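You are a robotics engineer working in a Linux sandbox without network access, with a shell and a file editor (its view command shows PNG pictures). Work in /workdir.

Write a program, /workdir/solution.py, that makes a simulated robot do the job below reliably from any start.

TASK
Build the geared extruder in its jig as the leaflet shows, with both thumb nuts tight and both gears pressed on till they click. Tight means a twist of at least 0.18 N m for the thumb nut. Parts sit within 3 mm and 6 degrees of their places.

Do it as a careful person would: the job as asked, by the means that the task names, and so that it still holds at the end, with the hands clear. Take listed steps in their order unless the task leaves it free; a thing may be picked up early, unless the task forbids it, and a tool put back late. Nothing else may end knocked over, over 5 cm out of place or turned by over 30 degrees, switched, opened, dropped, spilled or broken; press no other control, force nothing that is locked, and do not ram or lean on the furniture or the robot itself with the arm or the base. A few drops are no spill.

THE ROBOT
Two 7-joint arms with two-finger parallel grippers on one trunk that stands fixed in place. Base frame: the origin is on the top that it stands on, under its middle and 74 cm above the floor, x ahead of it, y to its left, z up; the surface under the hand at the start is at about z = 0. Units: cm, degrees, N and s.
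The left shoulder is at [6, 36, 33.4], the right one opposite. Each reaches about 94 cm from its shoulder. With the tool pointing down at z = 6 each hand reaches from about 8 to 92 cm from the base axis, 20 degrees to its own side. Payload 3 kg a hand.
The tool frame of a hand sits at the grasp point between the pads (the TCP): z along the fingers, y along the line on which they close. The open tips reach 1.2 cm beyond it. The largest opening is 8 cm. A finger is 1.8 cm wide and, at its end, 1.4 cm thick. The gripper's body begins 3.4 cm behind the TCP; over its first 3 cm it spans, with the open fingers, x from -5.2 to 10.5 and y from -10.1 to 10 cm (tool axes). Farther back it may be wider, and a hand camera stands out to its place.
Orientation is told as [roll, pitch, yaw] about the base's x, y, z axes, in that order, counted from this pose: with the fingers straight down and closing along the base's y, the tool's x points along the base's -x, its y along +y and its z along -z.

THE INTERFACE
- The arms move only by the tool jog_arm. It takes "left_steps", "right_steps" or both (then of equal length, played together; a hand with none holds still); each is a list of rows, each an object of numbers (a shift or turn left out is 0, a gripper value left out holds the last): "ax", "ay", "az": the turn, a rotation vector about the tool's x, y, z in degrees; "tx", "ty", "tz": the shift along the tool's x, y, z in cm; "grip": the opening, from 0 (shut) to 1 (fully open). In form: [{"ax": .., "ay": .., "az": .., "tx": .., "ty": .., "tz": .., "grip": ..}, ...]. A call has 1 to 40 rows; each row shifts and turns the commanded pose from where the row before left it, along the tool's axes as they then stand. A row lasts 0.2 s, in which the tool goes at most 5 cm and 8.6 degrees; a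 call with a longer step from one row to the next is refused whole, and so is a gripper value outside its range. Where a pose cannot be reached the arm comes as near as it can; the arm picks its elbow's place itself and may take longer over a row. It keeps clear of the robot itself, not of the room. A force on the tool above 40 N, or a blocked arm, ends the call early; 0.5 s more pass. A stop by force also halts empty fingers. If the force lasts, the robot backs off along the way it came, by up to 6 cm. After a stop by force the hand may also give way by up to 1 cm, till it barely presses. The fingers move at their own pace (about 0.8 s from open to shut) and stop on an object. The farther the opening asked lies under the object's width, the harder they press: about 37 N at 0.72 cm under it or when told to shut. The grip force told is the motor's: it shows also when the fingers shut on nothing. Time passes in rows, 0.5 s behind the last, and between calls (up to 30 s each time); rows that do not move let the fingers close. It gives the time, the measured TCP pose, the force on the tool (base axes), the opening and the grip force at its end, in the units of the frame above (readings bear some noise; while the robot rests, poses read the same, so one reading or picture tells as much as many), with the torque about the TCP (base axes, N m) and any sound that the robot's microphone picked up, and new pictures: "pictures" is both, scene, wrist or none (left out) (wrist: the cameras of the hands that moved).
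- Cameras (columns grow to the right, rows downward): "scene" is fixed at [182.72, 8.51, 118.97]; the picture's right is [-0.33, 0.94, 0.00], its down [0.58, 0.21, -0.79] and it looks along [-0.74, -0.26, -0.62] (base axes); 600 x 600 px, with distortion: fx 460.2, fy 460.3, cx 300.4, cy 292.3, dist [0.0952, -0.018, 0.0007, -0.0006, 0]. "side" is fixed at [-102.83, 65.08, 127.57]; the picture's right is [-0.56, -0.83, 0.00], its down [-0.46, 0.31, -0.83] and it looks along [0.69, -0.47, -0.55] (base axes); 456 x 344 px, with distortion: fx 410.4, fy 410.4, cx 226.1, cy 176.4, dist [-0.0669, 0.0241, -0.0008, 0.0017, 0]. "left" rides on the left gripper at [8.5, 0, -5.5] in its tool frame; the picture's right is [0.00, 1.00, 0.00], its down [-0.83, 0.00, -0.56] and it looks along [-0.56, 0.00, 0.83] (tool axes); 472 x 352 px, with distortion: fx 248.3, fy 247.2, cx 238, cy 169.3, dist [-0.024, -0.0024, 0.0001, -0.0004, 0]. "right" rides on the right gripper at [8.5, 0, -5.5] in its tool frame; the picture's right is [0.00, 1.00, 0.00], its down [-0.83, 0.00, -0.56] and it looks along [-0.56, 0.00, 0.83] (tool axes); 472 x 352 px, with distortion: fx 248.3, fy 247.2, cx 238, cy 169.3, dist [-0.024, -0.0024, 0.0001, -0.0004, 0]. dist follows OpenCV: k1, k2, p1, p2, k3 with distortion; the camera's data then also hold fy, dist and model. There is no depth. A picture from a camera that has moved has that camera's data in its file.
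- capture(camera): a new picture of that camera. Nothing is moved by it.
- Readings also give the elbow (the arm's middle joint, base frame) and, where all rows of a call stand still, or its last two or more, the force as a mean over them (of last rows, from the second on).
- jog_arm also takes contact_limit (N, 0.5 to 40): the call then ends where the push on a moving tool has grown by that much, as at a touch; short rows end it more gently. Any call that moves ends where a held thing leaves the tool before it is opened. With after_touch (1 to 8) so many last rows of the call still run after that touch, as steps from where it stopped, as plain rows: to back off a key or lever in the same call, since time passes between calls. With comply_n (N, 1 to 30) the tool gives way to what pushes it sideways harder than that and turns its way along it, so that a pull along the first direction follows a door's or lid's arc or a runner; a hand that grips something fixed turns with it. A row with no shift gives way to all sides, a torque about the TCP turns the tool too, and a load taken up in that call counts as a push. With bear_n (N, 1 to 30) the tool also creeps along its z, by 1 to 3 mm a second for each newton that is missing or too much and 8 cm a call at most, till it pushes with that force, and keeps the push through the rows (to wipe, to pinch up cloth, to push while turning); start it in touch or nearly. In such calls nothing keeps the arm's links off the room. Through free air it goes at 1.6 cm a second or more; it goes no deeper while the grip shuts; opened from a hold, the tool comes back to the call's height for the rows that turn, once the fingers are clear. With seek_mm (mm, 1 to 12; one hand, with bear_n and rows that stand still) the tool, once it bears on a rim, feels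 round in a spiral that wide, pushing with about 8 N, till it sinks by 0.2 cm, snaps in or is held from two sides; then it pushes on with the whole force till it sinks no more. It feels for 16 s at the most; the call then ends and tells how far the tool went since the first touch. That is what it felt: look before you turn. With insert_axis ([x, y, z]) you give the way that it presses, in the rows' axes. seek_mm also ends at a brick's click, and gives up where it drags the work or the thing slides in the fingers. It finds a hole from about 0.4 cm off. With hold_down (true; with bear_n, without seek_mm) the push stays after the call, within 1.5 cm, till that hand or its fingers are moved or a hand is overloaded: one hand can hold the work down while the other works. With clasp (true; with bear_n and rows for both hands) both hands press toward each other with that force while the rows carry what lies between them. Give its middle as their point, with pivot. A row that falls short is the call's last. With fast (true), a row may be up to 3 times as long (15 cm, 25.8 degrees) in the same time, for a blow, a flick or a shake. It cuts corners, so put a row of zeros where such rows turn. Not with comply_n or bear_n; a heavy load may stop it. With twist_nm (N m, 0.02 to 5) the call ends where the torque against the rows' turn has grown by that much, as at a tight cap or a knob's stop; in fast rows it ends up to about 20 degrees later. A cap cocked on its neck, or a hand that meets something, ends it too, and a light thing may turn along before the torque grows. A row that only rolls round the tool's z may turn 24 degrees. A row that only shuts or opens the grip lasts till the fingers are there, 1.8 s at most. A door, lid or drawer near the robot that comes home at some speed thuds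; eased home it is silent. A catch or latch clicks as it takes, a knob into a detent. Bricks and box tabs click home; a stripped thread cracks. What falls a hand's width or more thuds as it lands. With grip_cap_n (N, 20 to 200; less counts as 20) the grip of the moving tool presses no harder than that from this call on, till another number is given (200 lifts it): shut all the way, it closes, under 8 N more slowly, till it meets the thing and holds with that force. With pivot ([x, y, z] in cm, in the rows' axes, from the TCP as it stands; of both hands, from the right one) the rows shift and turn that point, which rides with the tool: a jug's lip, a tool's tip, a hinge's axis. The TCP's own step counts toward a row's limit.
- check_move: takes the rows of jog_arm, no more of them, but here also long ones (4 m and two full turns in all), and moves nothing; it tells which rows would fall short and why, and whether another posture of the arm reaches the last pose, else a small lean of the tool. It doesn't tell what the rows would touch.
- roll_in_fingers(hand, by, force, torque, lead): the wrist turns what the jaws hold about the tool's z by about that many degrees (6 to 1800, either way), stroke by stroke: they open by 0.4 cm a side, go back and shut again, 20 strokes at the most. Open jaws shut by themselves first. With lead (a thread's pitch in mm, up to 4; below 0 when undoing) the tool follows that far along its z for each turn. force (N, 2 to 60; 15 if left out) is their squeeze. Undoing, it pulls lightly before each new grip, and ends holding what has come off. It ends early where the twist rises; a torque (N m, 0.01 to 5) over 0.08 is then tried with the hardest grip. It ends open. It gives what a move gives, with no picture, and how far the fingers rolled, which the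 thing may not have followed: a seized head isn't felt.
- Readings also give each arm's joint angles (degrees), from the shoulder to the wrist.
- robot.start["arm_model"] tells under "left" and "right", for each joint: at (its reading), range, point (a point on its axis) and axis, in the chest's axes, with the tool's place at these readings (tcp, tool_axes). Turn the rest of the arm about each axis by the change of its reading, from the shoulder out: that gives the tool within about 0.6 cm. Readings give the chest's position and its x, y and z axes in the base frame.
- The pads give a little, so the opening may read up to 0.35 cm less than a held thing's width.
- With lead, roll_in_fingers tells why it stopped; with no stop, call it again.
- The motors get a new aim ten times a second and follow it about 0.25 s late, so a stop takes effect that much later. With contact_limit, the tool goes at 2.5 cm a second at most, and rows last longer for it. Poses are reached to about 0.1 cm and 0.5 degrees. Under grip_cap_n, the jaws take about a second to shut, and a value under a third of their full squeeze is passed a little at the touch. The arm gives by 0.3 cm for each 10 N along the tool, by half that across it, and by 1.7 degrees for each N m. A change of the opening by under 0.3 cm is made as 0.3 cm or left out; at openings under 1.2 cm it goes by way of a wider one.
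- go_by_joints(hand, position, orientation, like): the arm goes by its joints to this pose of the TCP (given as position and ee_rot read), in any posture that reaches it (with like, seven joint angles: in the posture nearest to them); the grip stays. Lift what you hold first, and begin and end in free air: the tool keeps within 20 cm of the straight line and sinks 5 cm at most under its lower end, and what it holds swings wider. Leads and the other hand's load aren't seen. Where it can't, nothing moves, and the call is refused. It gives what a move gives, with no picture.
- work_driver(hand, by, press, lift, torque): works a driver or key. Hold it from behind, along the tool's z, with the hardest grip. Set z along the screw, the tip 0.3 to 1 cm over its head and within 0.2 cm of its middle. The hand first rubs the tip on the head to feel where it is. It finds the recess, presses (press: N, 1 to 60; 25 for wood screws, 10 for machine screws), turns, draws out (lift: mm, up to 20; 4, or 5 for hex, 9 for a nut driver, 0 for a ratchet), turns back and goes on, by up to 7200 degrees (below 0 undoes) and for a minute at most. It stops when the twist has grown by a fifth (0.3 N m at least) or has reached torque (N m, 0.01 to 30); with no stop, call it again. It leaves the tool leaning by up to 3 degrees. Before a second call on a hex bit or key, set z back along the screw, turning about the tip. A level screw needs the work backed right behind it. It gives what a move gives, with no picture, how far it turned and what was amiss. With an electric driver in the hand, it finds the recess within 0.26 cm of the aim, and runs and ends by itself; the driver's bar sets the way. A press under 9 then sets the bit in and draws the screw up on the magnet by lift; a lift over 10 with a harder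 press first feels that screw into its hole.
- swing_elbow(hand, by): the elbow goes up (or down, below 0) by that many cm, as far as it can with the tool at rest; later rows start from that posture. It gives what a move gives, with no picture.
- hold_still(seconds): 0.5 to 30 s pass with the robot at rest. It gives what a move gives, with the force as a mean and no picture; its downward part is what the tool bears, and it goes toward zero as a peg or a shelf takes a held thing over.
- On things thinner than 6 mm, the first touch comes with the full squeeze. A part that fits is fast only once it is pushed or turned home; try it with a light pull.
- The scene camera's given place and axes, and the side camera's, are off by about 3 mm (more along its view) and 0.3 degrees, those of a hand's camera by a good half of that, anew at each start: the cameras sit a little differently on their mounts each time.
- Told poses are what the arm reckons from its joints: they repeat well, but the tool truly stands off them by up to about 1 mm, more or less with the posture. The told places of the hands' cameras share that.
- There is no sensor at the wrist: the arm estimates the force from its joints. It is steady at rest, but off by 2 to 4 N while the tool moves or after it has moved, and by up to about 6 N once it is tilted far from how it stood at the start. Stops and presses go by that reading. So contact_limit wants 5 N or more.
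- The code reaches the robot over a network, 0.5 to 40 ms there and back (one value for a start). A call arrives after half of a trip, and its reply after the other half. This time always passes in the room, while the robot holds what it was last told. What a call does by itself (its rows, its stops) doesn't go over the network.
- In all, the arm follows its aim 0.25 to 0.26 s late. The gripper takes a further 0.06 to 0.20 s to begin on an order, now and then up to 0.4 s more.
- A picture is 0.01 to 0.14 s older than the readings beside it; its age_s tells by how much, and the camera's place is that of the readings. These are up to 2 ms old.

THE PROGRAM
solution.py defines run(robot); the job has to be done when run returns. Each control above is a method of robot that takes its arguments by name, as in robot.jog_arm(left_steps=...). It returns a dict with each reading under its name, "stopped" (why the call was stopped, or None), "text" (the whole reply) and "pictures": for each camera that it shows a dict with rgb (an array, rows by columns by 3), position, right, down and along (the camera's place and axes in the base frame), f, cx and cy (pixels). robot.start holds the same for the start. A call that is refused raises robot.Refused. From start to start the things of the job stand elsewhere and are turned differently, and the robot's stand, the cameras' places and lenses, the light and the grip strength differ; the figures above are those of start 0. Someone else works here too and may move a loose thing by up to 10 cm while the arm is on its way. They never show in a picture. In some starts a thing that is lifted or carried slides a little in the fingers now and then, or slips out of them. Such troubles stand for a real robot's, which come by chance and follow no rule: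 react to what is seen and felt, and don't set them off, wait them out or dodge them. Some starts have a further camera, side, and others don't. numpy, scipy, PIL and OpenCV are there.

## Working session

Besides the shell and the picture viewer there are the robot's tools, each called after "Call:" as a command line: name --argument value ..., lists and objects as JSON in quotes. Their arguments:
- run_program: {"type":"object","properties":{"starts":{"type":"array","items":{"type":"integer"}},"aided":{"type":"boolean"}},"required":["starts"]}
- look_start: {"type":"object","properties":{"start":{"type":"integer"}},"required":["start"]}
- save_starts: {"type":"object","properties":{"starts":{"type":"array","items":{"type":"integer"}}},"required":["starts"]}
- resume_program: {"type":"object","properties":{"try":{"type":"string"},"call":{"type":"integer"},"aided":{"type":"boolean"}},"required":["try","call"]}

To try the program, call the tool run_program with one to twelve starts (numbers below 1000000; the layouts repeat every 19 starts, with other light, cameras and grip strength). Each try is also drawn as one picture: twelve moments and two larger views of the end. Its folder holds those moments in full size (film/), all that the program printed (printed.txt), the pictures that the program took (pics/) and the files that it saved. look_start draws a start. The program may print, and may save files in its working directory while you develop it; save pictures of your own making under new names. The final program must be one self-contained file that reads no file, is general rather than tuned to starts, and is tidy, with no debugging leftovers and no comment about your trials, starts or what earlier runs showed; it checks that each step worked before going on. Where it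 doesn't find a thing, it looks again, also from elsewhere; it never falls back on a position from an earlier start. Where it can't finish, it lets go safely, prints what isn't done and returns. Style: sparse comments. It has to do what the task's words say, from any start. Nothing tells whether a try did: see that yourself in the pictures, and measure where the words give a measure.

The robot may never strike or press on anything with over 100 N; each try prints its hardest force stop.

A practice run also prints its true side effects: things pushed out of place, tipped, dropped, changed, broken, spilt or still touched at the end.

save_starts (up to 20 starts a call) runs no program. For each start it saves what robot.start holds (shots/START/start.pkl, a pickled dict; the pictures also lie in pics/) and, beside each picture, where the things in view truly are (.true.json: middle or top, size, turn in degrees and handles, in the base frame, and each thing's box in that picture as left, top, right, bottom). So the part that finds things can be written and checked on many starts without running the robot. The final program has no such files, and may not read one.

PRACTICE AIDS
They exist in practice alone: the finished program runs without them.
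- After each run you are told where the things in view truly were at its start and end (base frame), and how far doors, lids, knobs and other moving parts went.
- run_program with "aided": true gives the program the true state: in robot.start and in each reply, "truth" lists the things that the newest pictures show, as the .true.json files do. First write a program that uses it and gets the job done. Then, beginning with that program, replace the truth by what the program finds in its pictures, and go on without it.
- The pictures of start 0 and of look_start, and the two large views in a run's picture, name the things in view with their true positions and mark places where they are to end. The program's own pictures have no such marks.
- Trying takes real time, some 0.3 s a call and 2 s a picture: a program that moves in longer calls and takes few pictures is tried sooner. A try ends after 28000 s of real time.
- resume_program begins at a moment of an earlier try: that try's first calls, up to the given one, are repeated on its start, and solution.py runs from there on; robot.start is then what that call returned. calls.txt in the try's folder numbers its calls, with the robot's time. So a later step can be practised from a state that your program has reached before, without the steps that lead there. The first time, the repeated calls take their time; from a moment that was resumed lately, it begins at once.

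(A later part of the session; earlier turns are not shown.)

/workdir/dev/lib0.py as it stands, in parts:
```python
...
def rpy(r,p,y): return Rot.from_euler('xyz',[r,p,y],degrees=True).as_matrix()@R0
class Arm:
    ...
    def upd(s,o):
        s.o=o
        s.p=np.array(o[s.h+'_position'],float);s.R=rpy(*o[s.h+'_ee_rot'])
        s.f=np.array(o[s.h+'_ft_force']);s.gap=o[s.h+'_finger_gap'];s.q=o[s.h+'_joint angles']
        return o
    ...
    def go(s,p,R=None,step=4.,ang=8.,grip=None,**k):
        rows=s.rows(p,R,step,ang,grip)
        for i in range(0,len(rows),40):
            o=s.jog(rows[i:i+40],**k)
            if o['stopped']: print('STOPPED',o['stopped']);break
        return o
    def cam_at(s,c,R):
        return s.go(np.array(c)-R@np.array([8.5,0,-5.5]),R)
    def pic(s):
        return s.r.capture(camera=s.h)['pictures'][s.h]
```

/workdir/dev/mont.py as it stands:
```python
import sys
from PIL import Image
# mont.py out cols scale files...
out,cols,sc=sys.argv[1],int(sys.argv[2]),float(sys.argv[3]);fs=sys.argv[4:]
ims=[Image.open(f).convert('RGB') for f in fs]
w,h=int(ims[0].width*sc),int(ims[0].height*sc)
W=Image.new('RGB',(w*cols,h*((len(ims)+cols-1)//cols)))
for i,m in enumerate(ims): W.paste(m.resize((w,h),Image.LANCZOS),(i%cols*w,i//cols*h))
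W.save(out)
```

View /tmp/a.png

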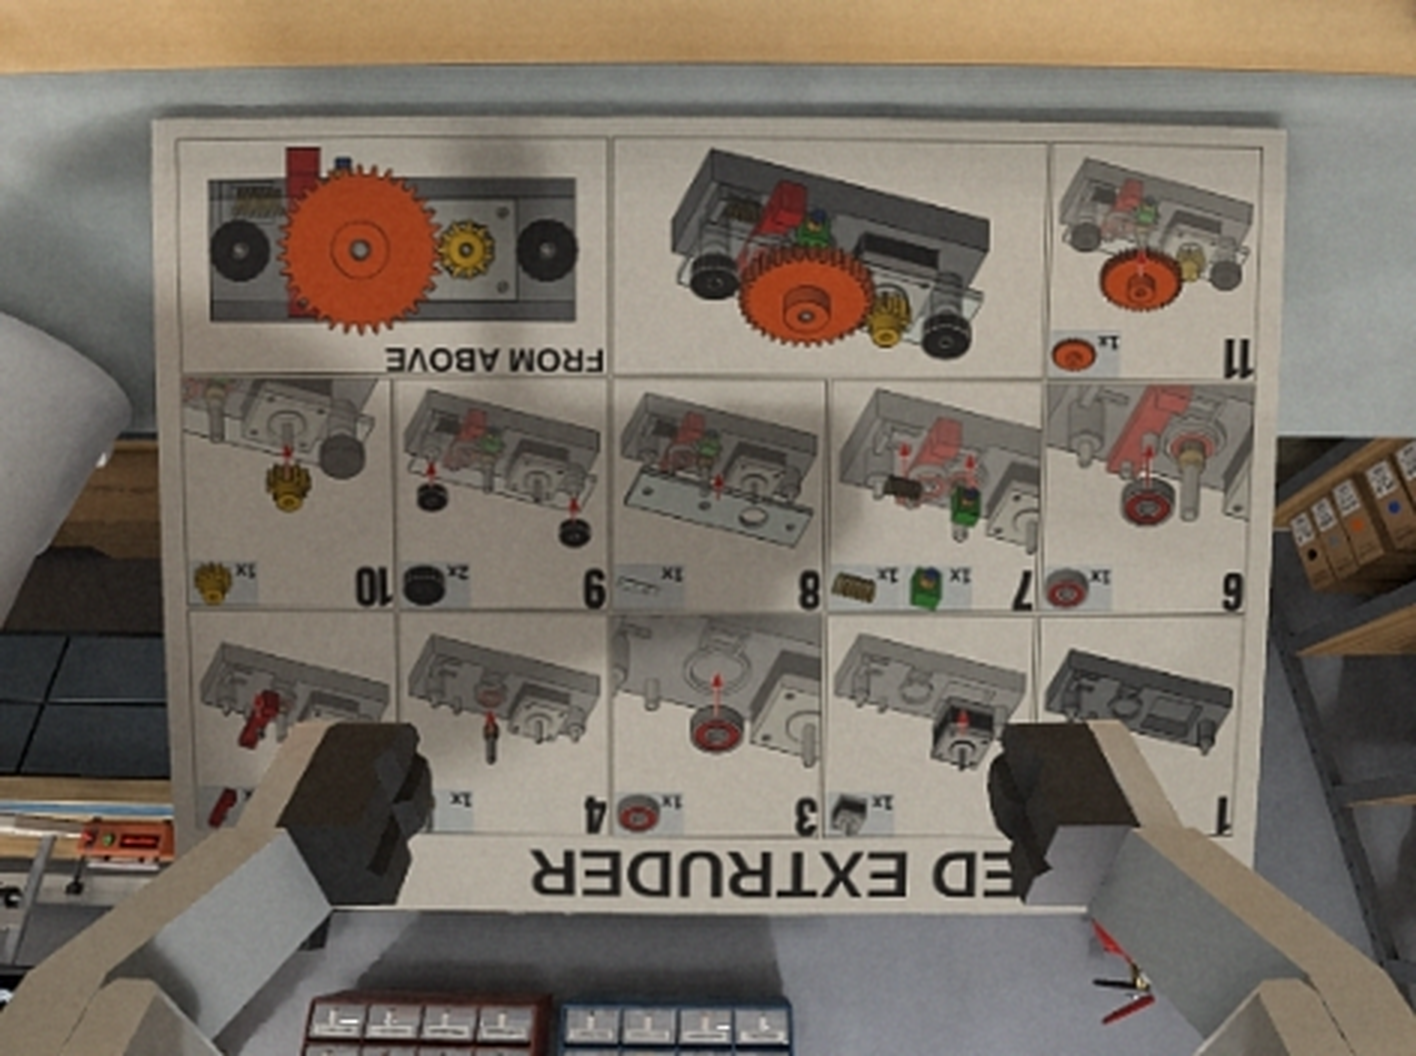

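```bash
cd /workdir; P=runs/002_start0/pics; python3 dev/mont.py /tmp/a.png 3 1.4 $P/025_left.png $P/023_left.png $P/021_left.png $P/018_left.png $P/016_left.png $P/014_left.png $P/012_left.png $P/009_left.png $P/007_left.png; python3 -c "
from PIL import Image
Image.open('/tmp/a.png').rotate(180).point(lambda v:min(255,int(v*1.4))).save('/tmp/a.jpg',quality=90)"
```

```text
(no output)
```

View /tmp/a.jpg

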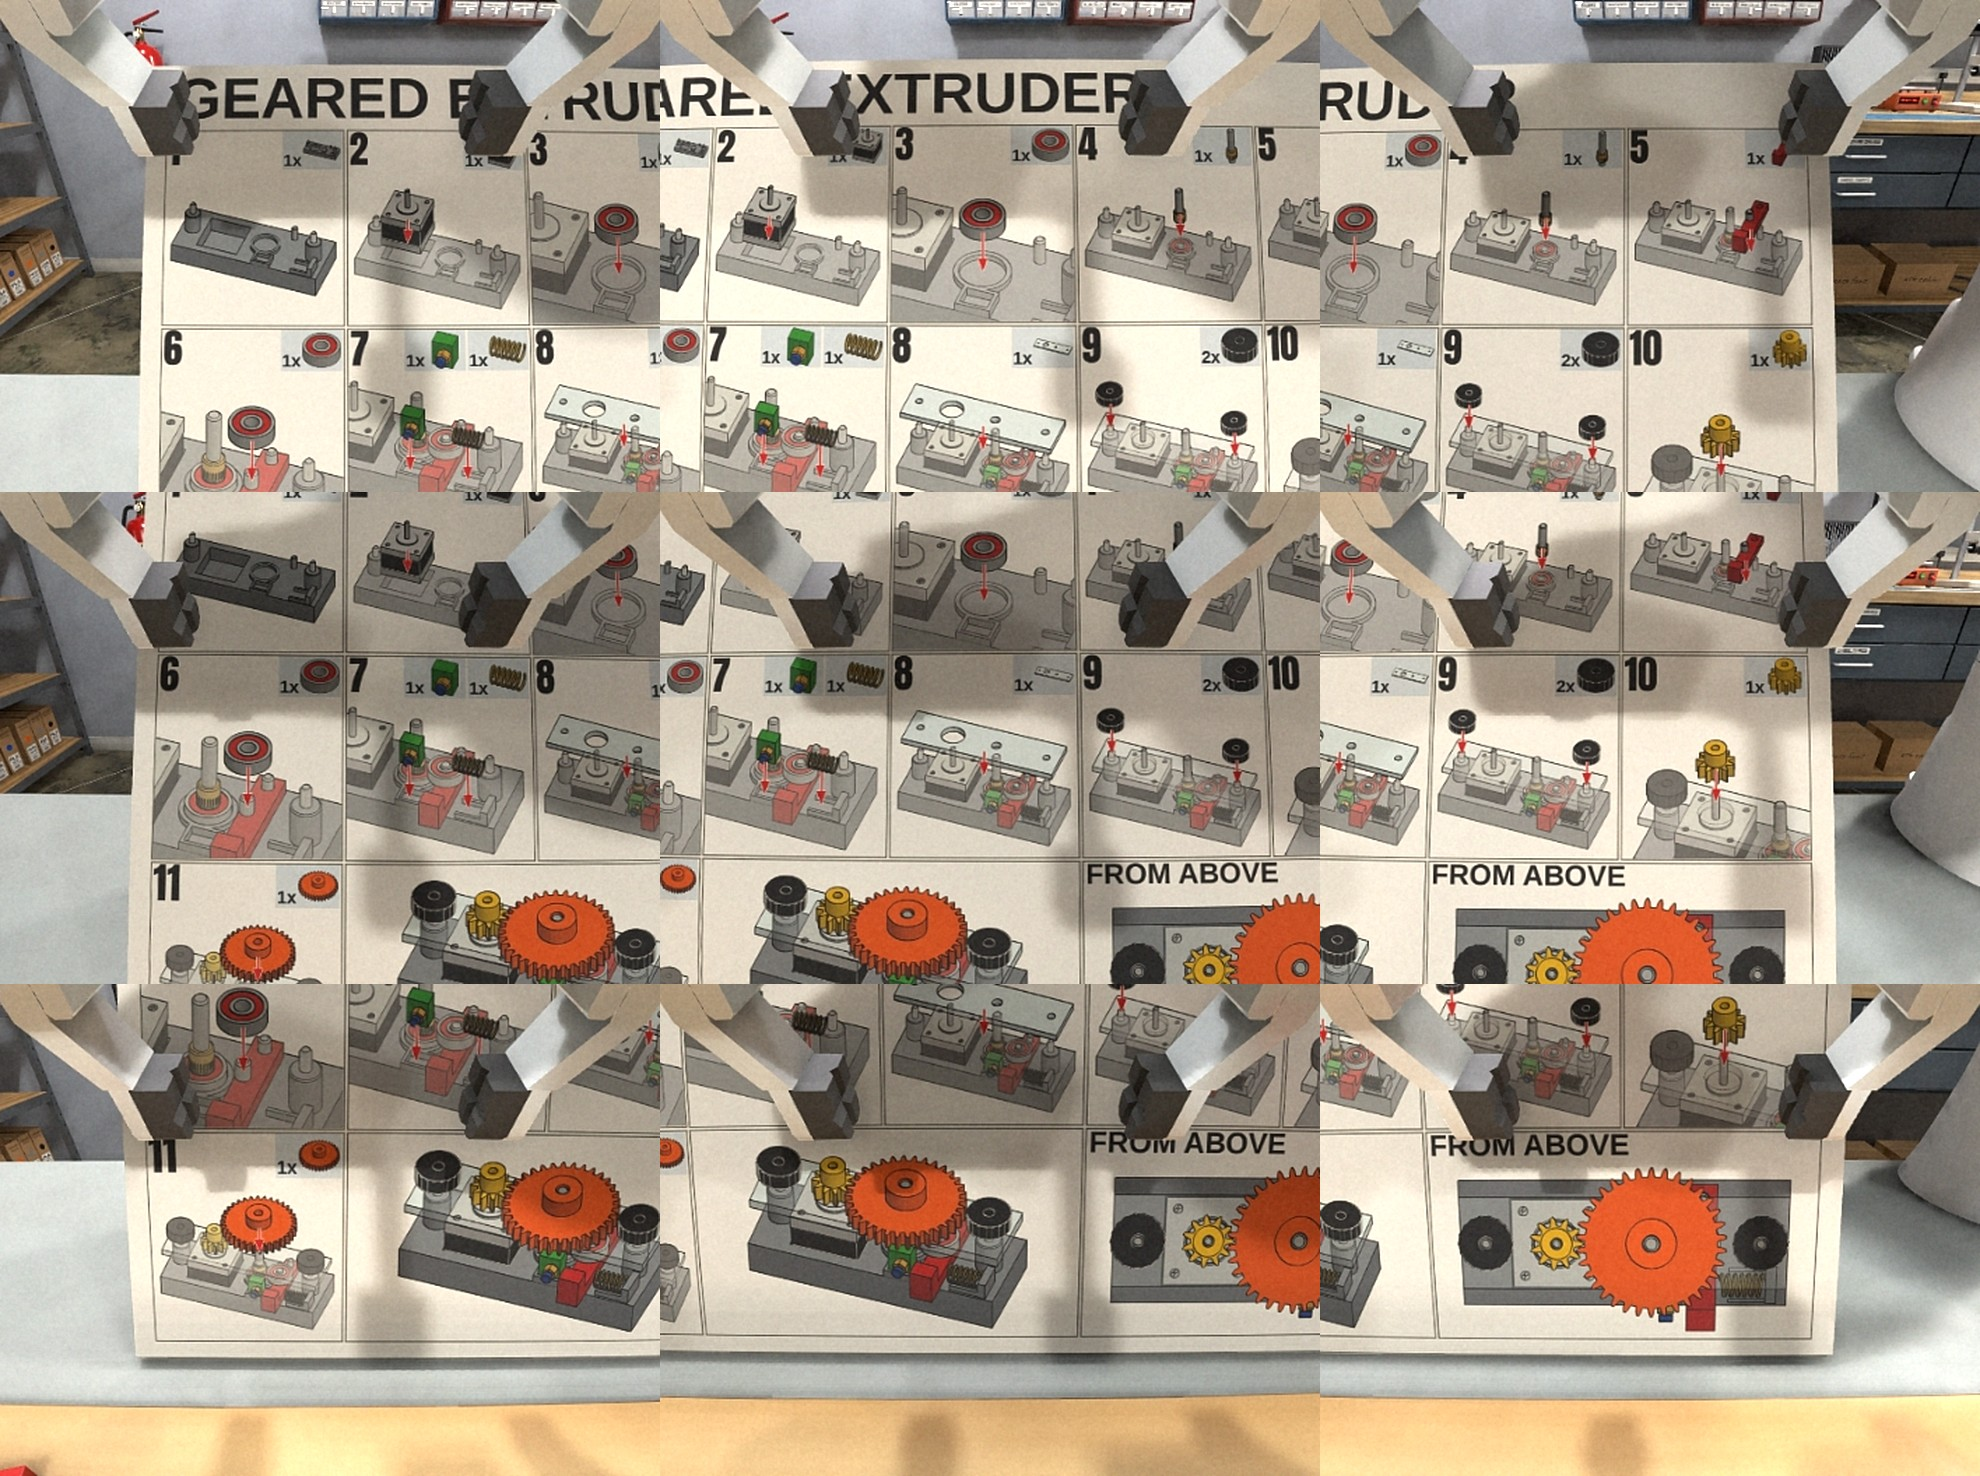

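```bash
cd /workdir; cat > dev/t2.py <<'E'
def look(A,tgt,yaw,dist,tilt=0):
    R=rpy(0,tilt,yaw)
    al=R@np.array([-.56,0,.83])
    c=np.array(tgt)-al*dist
    A.cam_at(c,R);p=A.pic();print(tgt,yaw,dist,tilt,A.p,A.q)
def run(robot):
    L=Arm(robot,'left');Rr=Arm(robot,'right')
    Rr.go([40,-55,45])
    for x in (25,47.7,70):
        look(L,[x,-1.5,1],0,32,34)
    for x in (51,47.7,44):
        look(L,[x,6,3.5],0,16,34)
    look(L,[47.7,6,4.5],0,17,0)
    look(L,[45,6,4.5],-45,15,0)
    look(L,[47.7,6,4.5],-90,15,0)
    look(L,[47.7,6,4.5],-90,16,-25)
    look(L,[47.7,6,4.5],0,20,0)
    look(L,[47.7,6,4.5],90,15,0)
    look(L,[45,6,4.5],135,15,0)
    look(L,[47.7,6,4.5],90,20,0)
    look(L,[47.7,-7,2],0,18,34)
    look(L,[47.7,-7,2],0,18,0)
    look(L,[47.7,-9,2],-90,14,0)
    look(L,[58,-3,4],-90,18,0)
    look(L,[70,-3,4],-90,15,0)
    look(L,[73,-14.5,2],-90,14,0)
    look(L,[73,-14.5,2],-90,14,34)
    look(L,[70,-3,2],-90,17,34)
    look(L,[70,10,2],-90,19,34)
    look(L,[70,10,4],-90,17,0)
    look(L,[38.6,-1.7,2],-90,20,0)
    look(L,[36.6,-1.7,2],-90,14,0)
    look(L,[29.5,-10.7,2],-90,14,0)
    look(L,[29.5,-10.7,2],-90,14,34)
    look(L,[19,0,2],-90,14,34)
    look(L,[19,0,2],-90,14,0)
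    look(L,[15.5,-12.4,2],-90,14,0)
    look(L,[15.5,-12.4,2],-90,14,34)
E
cat dev/lib0.py dev/t2.py > solution.py
```

```text
(no output)
```

Call:
run_program --starts '[0]' --aided true

```text
start 0: the program ran to its end; ended at 58 s after 65 calls; force stops 0; side effects: none; picture: runs/003_start0/film.png
truly, at the start (base frame, cm): extruder motor middle [72.5, 13.0, 4.0], turned -129.0 degrees; sealed bearing middle [75.7, -3.0, 2.0], turned 180.0 degrees; drive shaft middle [64.2, -3.0, 3.4], turned 180.0 degrees; idler arm middle [73.0, -14.5, 1.8], turned 103.0 degrees; sealed bearing middle [70.2, -3.0, 2.0], turned 180.0 degrees; idler spring middle [77.8, 6.7, 1.4], turned -98.0 degrees; filament guide middle [38.6, -1.7, 1.8], turned -112.0 degrees; cover plate middle [47.7, -9.0, 2.1], turned -180.0 degrees; thumb nut middle [14.9, 1.4, 1.6], turned 125.0 degrees; thumb nut middle [22.8, -0.8, 1.6], turned 141.0 degrees; small gear middle [15.5, -12.4, 1.9], turned 83.0 degrees; large gear middle [29.5, -10.7, 1.9], turned -111.0 degrees; extruder leaflet middle [47.5, -30.2, 13.3], turned 180.0 degrees; extruder frame middle [47.7, 6.0, 3.6], turned -180.0 degrees; extruder kit board middle [47.7, -1.5, 1.0], turned -180.0 degrees
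truly, at the end (base frame, cm): extruder motor middle [72.5, 13.0, 4.0], turned -129.0 degrees; sealed bearing middle [75.7, -3.0, 2.0], turned 180.0 degrees; drive shaft middle [64.2, -3.0, 3.4], turned 180.0 degrees; idler arm middle [73.0, -14.5, 1.8], turned 103.0 degrees; sealed bearing middle [70.2, -3.0, 2.0], turned 180.0 degrees; idler spring middle [77.8, 6.7, 1.4], turned -98.0 degrees; filament guide middle [38.6, -1.7, 1.8], turned -112.0 degrees; cover plate middle [47.7, -9.0, 2.1], turned -180.0 degrees; thumb nut middle [14.9, 1.4, 1.6], turned 125.0 degrees; thumb nut middle [22.8, -0.8, 1.6], turned 141.0 degrees; small gear middle [15.5, -12.4, 1.9], turned 83.0 degrees; large gear middle [29.5, -10.7, 1.9], turned -111.0 degrees; extruder leaflet middle [47.5, -30.2, 13.3], turned 180.0 degrees; extruder kit board middle [47.7, -1.5, 1.0], turned -180.0 degrees; extruder frame middle [47.7, 6.0, 3.6], turned -180.0 degrees
2]
[47.7, 6, 3.5] 0 16 34 [51.61  6.   10.15] [14.9, 36.2, 15.2, 102.3, 7.2, 72.8, 25.6]
[44, 6, 3.5] 0 16 34 [47.95  6.03 10.29] [14.6, 31.5, 16.5, 110.5, 9.2, 69.0, 25.2]
[47.7, 6, 4.5] 0 17 0 [46.72  5.87 13.05] [23.2, 13.1, 12.8, 136.1, -5.7, 31.4, 41.0]
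[45, 6, 4.5] -45 15 0 [45.09  5.96 11.42] [17.6, 14.1, 18.9, 138.8, -10.2, 28.1, -0.4]
[47.7, 6, 4.5] -90 15 0 [47.65  5.93 11.48] [9.4, 17.6, 25.2, 134.4, -14.3, 30.5, -44.0]
[47.7, 6, 4.5] -90 16 -25 [47.66  9.75 11.3 ] [-28.7, 22.9, 56.4, 145.5, 21.2, 11.2, -86.6]
[47.7, 6, 4.5] 0 20 0 [45.07  5.99 15.63] [20.3, 7.8, 16.9, 138.6, -4.2, 34.1, 40.8]
[47.7, 6, 4.5] 90 15 0 [47.68  6.09 11.43] [51.8, 16.4, -15.4, 134.8, 8.9, 29.8, 119.0]
[45, 6, 4.5] 135 15 0 [45.42  5.93 11.41] [115.6, 57.2, -77.5, 132.4, 71.6, 60.1, 118.4]
[47.7, 6, 4.5] 90 20 0 [47.78  3.39 15.65] [113.0, 51.9, -79.0, 126.2, 62.1, 61.1, 88.2]
[47.7, -7, 2] 0 18 34 [51.67 -6.99 10.62] [68.9, 58.2, -46.5, 78.4, 52.5, 95.3, 13.8]
[47.7, -7, 2] 0 18 0 [46.07 -7.   11.54] [104.5, 47.2, -61.1, 115.6, 54.9, 51.7, 12.9]
[47.7, -9, 2] -90 14 0 [47.77 -9.63  8.01] [89.0, 44.5, -43.9, 109.0, 43.4, 44.7, -69.6]
[58, -3, 4] -90 18 0 [58.   -1.45 13.39] [78.5, 42.6, -48.3, 104.3, 39.8, 51.9, -78.2]
[70, -3, 4] -90 15 0 [69.98 -3.12 11.01] [58.7, 60.9, -42.3, 70.7, 41.0, 63.5, -76.4]
[73, -14.5, 2] -90 14 0 [ 71.77 -10.62   9.22] [43.0, 82.7, -34.8, 22.5, 35.0, 78.6, -59.9]
[73, -14.5, 2] -90 14 34 [ 71.67 -10.71   9.13] [44.3, 79.5, -31.6, 28.4, 32.0, 76.2, -60.7]
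[70, -3, 2] -90 17 34 [ 71.53 -10.54   9.26] [42.1, 82.7, -30.6, 21.2, 29.9, 79.4, -58.7]
[70, 10, 2] -90 19 34 [69.97  6.06 11.86] [58.6, 65.0, -44.5, 65.1, 10.3, 77.8, -64.5]
[70, 10, 4] -90 17 0 [70.05 11.1  12.61] [50.3, 44.8, -35.1, 92.7, 30.6, 52.7, -86.0]
[38.6, -1.7, 2] -90 20 0 [38.57  0.93 12.99] [92.3, 13.0, -43.1, 141.3, 17.5, 30.3, -55.2]
[36.6, -1.7, 2] -90 14 0 [36.64 -2.34  8.11] [88.5, 22.3, -33.5, 137.6, 27.8, 26.4, -58.2]
[29.5, -10.7, 2] -90 14 0 [ 29.54 -11.34   8.19] [97.1, 26.3, -31.2, 130.2, 27.7, 29.8, -46.0]
[29.5, -10.7, 2] -90 14 34 [ 29.37 -14.71   6.76] [97.9, 47.9, -34.1, 96.3, 12.3, 74.6, -30.5]
[19, 0, 2] -90 14 34 [19.05 -3.86  6.62] [113.7, 30.6, -37.6, 128.0, 10.8, 61.1, -23.4]
[19, 0, 2] -90 14 0 [19.   -0.82  8.16] [111.4, 9.4, -36.4, 156.9, 19.1, 16.6, -32.9]
[15.5, -12.4, 2] -90 14 0 [ 15.42 -13.1    8.15] [112.4, 22.5, -30.3, 136.0, 25.7, 26.8, -29.2]
[15.5, -12.4, 2] -90 14 34 [ 15.57 -14.49   7.47] [112.0, 30.8, -31.9, 121.7, 18.1, 49.1, -22.1]
```

```bash
cd /workdir; P=runs/003_start0/pics; F=($(ls $P/*_left.png | tail -n +2)); echo ${#F[@]}; python3 dev/mont.py /tmp/a.jpg 3 1.4 ${F[@]:0:9}
```

```text
32
```

View /tmp/a.jpg

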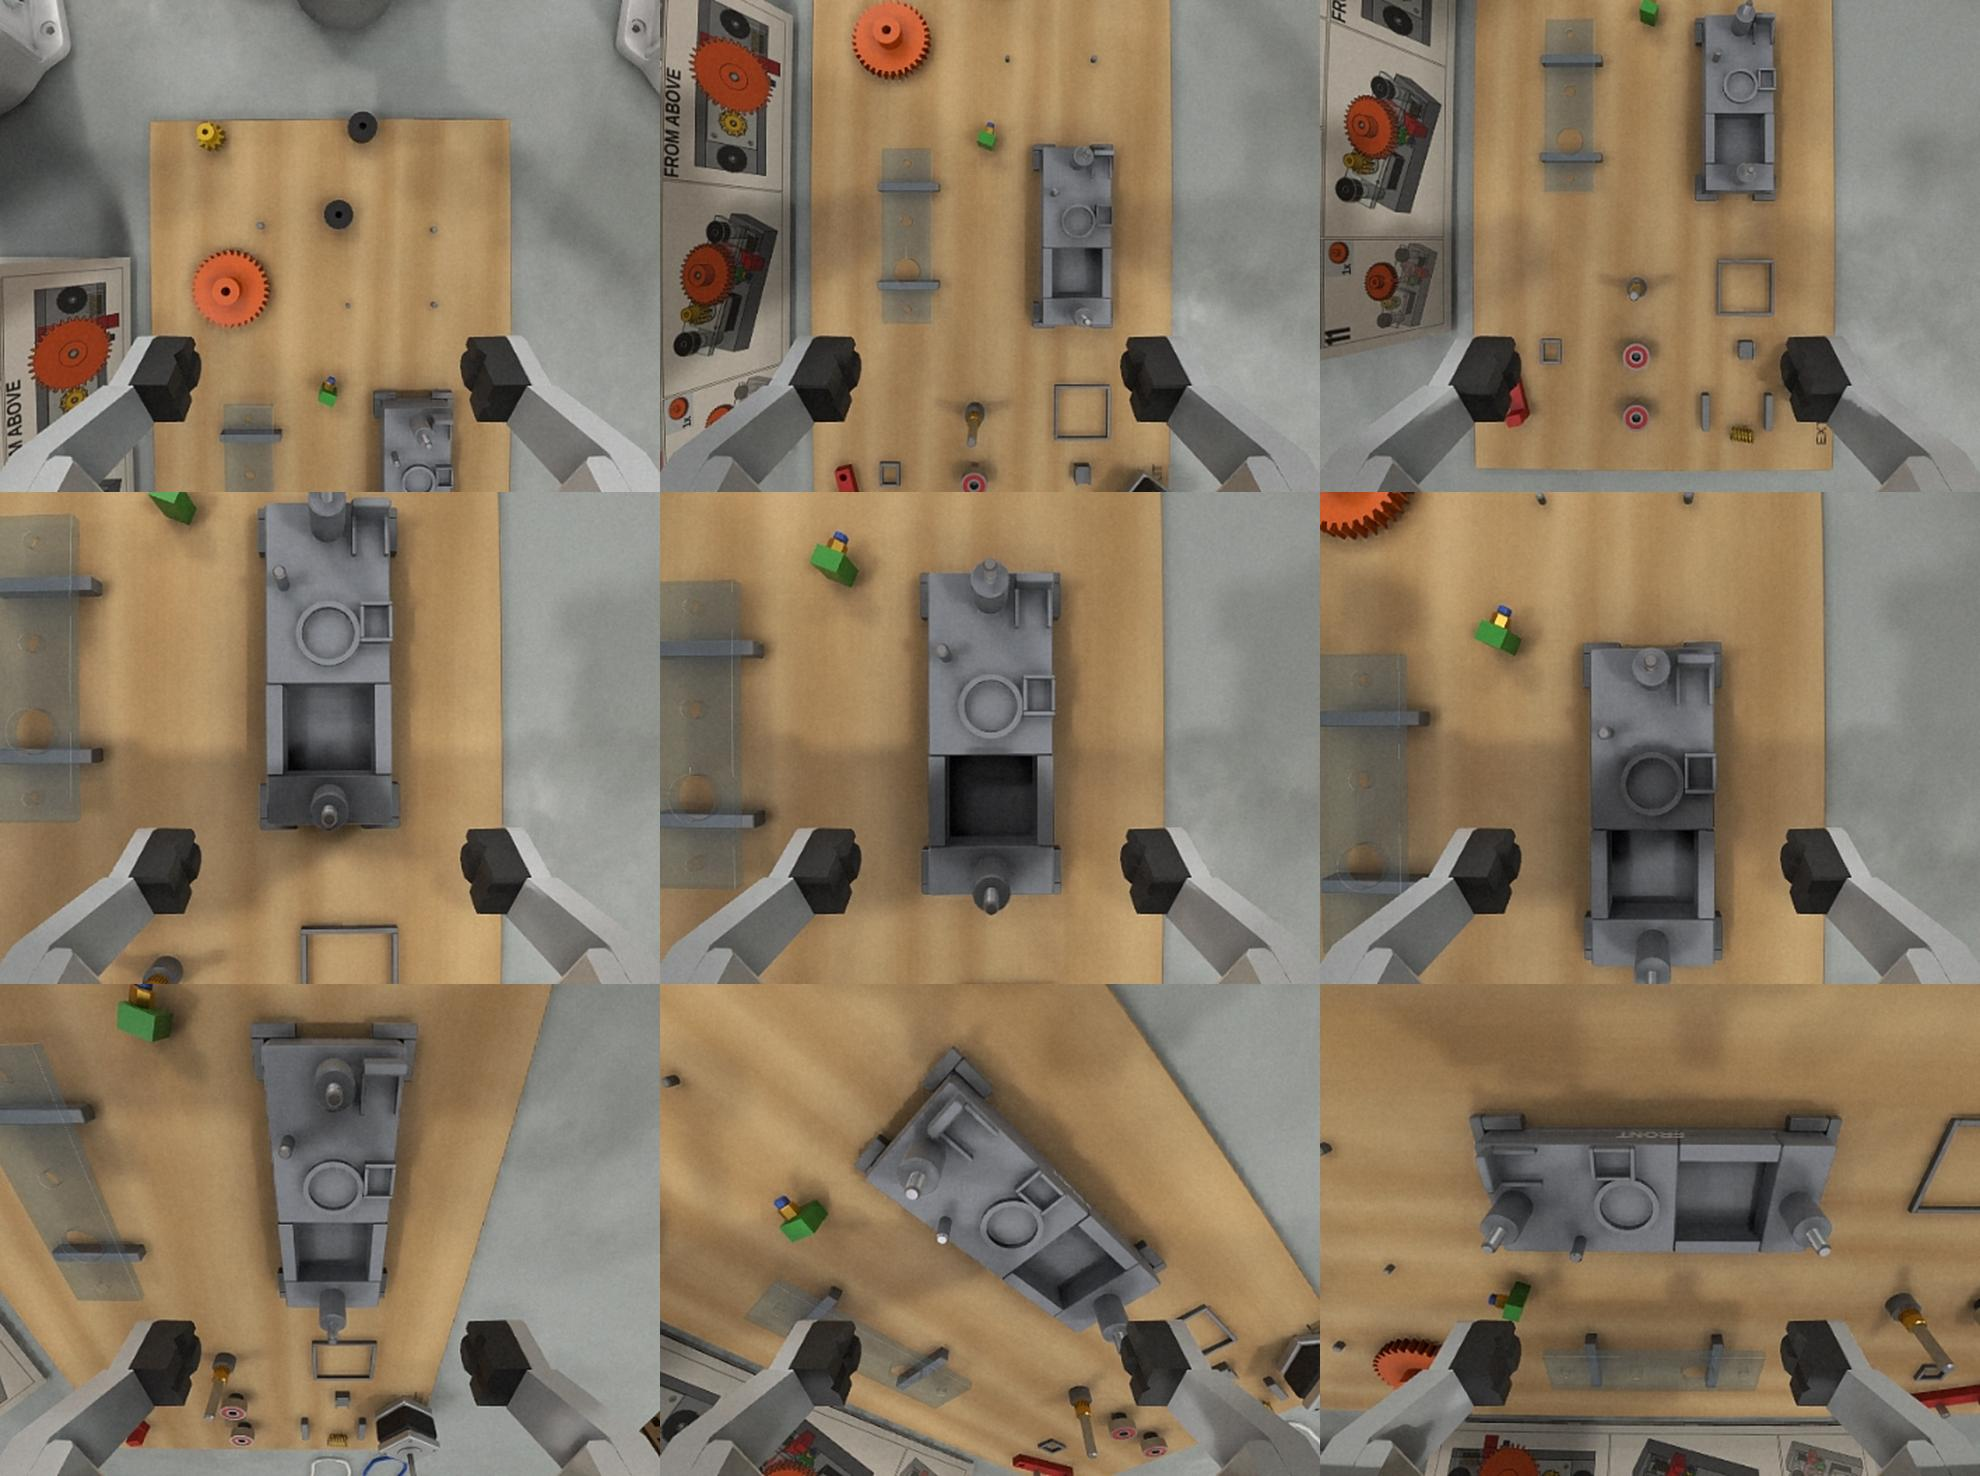

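```bash
cd /workdir; P=runs/003_start0/pics; F=($(ls $P/*_left.png | tail -n +2)); echo ${F[@]} | sed "s#$P/##g"; python3 dev/mont.py /tmp/a.jpg 3 1.4 ${F[9]} ${F[12]} ${F[16]} ${F[18]} ${F[19]} ${F[22]} ${F[23]} ${F[25]} ${F[26]} ${F[27]} ${F[29]} ${F[31]}
```

```text
004_left.png 006_left.png 008_left.png 011_left.png 013_left.png 015_left.png 017_left.png 019_left.png 022_left.png 024_left.png 026_left.png 029_left.png 031_left.png 033_left.png 036_left.png 038_left.png 040_left.png 043_left.png 045_left.png 047_left.png 049_left.png 051_left.png 054_left.png 056_left.png 058_left.png 060_left.png 063_left.png 065_left.png 068_left.png 070_left.png 072_left.png 074_left.png
```

View /tmp/a.jpg

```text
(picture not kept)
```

```bash
cd /workdir; python3 -c "import matplotlib; print(matplotlib.__version__)"; cat > dev/util.py <<'E'
import numpy as np, cv2, json
from PIL import Image
def load(f):
    d=json.load(open(f.replace('.png','.json')))
    for k in ('position','right','down','along','dist'): d[k]=np.array(d[k],float)
    d['rgb']=np.array(Image.open(f).convert('RGB'));return d
def proj(d,P):
    P=np.asarray(P,float);M=np.array([d['right'],d['down'],d['along']])
    c=(P-d['position'])@M.T;x=c[...,0]/c[...,2];y=c[...,1]/c[...,2];r=x*x+y*y
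    k1,k2,p1,p2,k3=d['dist'];g=1+k1*r+k2*r*r
    return np.stack([d['f']*(x*g+2*p1*x*y+p2*(r+2*x*x))+d['cx'],d['fy']*(y*g+p1*(r+2*y*y)+2*p2*x*y)+d['cy']],-1)
def ortho(d,o,u,v,ur,vr,s=60,grid=True,gain=1.3):
    U,V=np.meshgrid(np.arange(ur[0],ur[1],1/s),np.arange(vr[1],vr[0],-1/s))
    P=np.array(o)+U[...,None]*np.array(u)+V[...,None]*np.array(v)
    m=proj(d,P).astype(np.float32)
    im=cv2.remap(d['rgb'],m[...,0],m[...,1],cv2.INTER_CUBIC)
    im=np.clip(im*gain,0,255).astype(np.uint8)
    if grid:
        for a in range(int(np.ceil(ur[0])),int(ur[1])+1):
            for b in range(int(np.ceil(vr[0])),int(vr[1])+1):
                cv2.drawMarker(im,(int(round((a-ur[0])*s)),int(round((vr[1]-b)*s))),(0,255,255),cv2.MARKER_CROSS,7,1)
            cv2.putText(im,str(a),(int((a-ur[0])*s)-5,12),0,.45,(255,255,255),1)
        for b in range(int(np.ceil(vr[0])),int(vr[1])+1): cv2.putText(im,str(b),(2,int((vr[1]-b)*s)+4),0,.45,(255,255,255),1)
    return im
def tile(ims,cols):
    h=max(i.shape[0] for i in ims);w=max(i.shape[1] for i in ims)
    W=np.zeros((h*((len(ims)+cols-1)//cols),w*cols,3),np.uint8)
    for k,i in enumerate(ims): W[k//cols*h:k//cols*h+i.shape[0],k%cols*w:k%cols*w+i.shape[1]]=i
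    return W
def save(im,f='/tmp/a.jpg'): Image.fromarray(im).save(f,quality=92)
E
cat > /tmp/o.py <<'E'
import sys;sys.path.insert(0,'dev')
from util import *
P='runs/003_start0/pics/%03d_left.png'
X,Y,Z=np.eye(3)
a=ortho(load(P%15),[47.7,6,3.2],X,Y,(-9.5,9.5),(-4,4),45)
b=ortho(load(P%11),[47.7,6,3.2],X,Y,(-9.5,9.5),(-4,4),45)
c=ortho(load(P%22),[47.7,6,3.2],X,Y,(-9.5,9.5),(-4,4),45)
d=ortho(load(P%29),[47.7,6,3.2],X,Y,(-9.5,9.5),(-4,4),45)
e=ortho(load(P%24),[47.7,6,0],X,Z,(-9.5,9.5),(0,8),45)
f=ortho(load(P%24),[47.7,9,0],X,Z,(-9.5,9.5),(0,8),45)
save(tile([a,b,c,d,e,f],2))
E
python3 /tmp/o.py
```

```text
Traceback (most recent call last):
  File "<string>", line 1, in <module>
    import matplotlib; print(matplotlib.__version__)
    ^^^^^^^^^^^^^^^^^
ModuleNotFoundError: No module named 'matplotlib'
```

View /tmp/a.jpg

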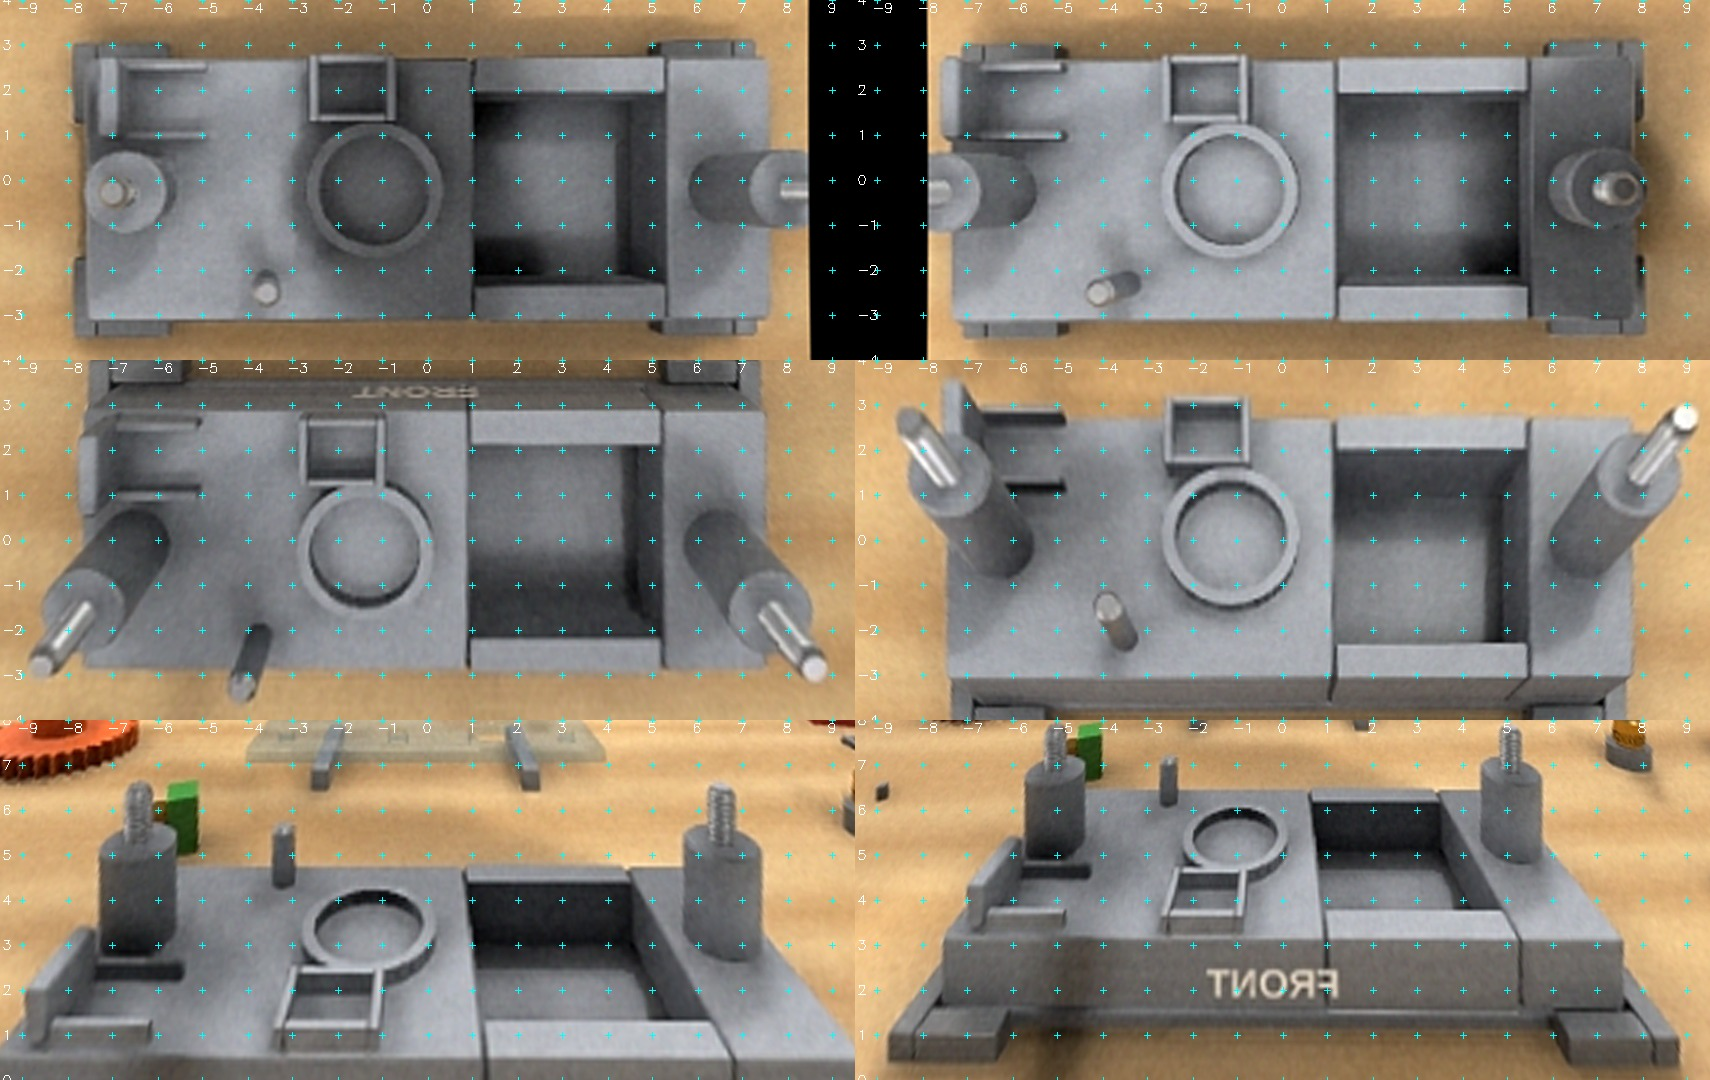

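```bash
cd /workdir; cat > /tmp/c.py <<'E'
import pickle,numpy as np,sys
sys.path.insert(0,'dev')
from util import *
ims=[]
for s in range(19):
    d=pickle.load(open(f'shots/{s}/start.pkl','rb'))
    for h in ('left',):
        p=d['pictures'][h];A=np.array(d['arm_model'][h]['tool_axes'])
        print(s,h,np.round(A@(p['position']-d[h+'_position']),2),np.round(A@p['along'],4),np.round(A@p['right'],3),p['f'],p['cx'],p['cy'],p['dist'][:2],p['rgb'].shape, d['pictures']['right']['f'])
        ims.append(cv2.resize(p['rgb'],None,fx=.7,fy=.7,interpolation=cv2.INTER_AREA))
save(tile(ims,5))
E
python3 /tmp/c.py
```

```text
0 left [ 8.56 -0.08 -5.43] [-5.621e-01 -5.000e-04  8.272e-01] [0.001 1.    0.001] 248.3 238.0 169.3 [-0.024  -0.0024] (352, 472, 3) 248.3
1 left [ 8.44  0.08 -5.43] [-5.623e-01 -3.000e-04  8.269e-01] [-0.001  1.    -0.   ] 248.3 238.0 169.3 [-0.024  -0.0024] (352, 472, 3) 248.3
2 left [ 8.42  0.05 -5.42] [-5.622e-01 -1.000e-04  8.270e-01] [-0.001  1.    -0.   ] 248.3 238.0 169.3 [-0.024  -0.0024] (352, 472, 3) 248.3
3 left [ 8.44  0.06 -5.43] [-0.5636 -0.0011  0.826 ] [-0.001  1.     0.001] 248.3 238.0 169.3 [-0.024  -0.0024] (352, 472, 3) 248.3
4 left [ 8.56  0.03 -5.42] [-5.618e-01 -7.000e-04  8.273e-01] [-0.     1.     0.001] 248.3 238.0 169.3 [-0.024  -0.0024] (352, 472, 3) 248.3
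5 left [ 8.57  0.05 -5.43] [-5.601e-01  1.000e-04  8.284e-01] [-0.001  1.    -0.001] 248.3 238.0 169.3 [-0.024  -0.0024] (352, 472, 3) 248.3
6 left [ 8.43 -0.07 -5.44] [-5.624e-01 -5.000e-04  8.269e-01] [-0.  1.  0.] 248.3 238.0 169.3 [-0.024  -0.0024] (352, 472, 3) 248.3
7 left [ 8.43  0.11 -5.4 ] [-0.563   0.0011  0.8266] [-0.     1.    -0.001] 248.3 238.0 169.3 [-0.024  -0.0024] (352, 472, 3) 248.3
8 left [ 8.61  0.01 -5.41] [-5.614e-01 -4.000e-04  8.275e-01] [-0.002  1.    -0.001] 248.3 238.0 169.3 [-0.024  -0.0024] (352, 472, 3) 248.3
9 left [ 8.45  0.08 -5.42] [-5.634e-01  5.000e-04  8.261e-01] [0.001 1.    0.   ] 248.3 238.0 169.3 [-0.024  -0.0024] (352, 472, 3) 248.3
10 left [ 8.39 -0.   -5.43] [-5.628e-01 -7.000e-04  8.266e-01] [-0.001  1.    -0.   ] 248.3 238.0 169.3 [-0.024  -0.0024] (352, 472, 3) 248.3
11 left [ 8.44 -0.11 -5.38] [-0.5615 -0.0012  0.8275] [-0.     1.     0.001] 248.3 238.0 169.3 [-0.024  -0.0024] (352, 472, 3) 248.3
12 left [ 8.65  0.06 -5.41] [-5.628e-01 -8.000e-04  8.267e-01] [0.    1.    0.001] 248.3 238.0 169.3 [-0.024  -0.0024] (352, 472, 3) 248.3
13 left [ 8.36 -0.01 -5.42] [-5.610e-01  4.000e-04  8.279e-01] [0.001 1.    0.   ] 248.3 238.0 169.3 [-0.024  -0.0024] (352, 472, 3) 248.3
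14 left [ 8.44 -0.1  -5.42] [-5.632e-01  6.000e-04  8.264e-01] [ 0.001  1.    -0.   ] 248.3 238.0 169.3 [-0.024  -0.0024] (352, 472, 3) 248.3
15 left [ 8.61 -0.   -5.42] [-5.635e-01 -4.000e-04  8.261e-01] [0.    1.    0.001] 248.3 238.0 169.3 [-0.024  -0.0024] (352, 472, 3) 248.3
16 left [ 8.51  0.12 -5.4 ] [-0.5628 -0.001   0.8266] [-0.001  1.     0.001] 248.3 238.0 169.3 [-0.024  -0.0024] (352, 472, 3) 248.3
17 left [ 8.63  0.01 -5.42] [-5.621e-01 -4.000e-04  8.270e-01] [-0.  1.  0.] 248.3 238.0 169.3 [-0.024  -0.0024] (352, 472, 3) 248.3
18 left [ 8.56 -0.1  -5.42] [-5.628e-01 -5.000e-04  8.266e-01] [0.    1.    0.001] 248.3 238.0 169.3 [-0.024  -0.0024] (352, 472, 3) 248.3
```

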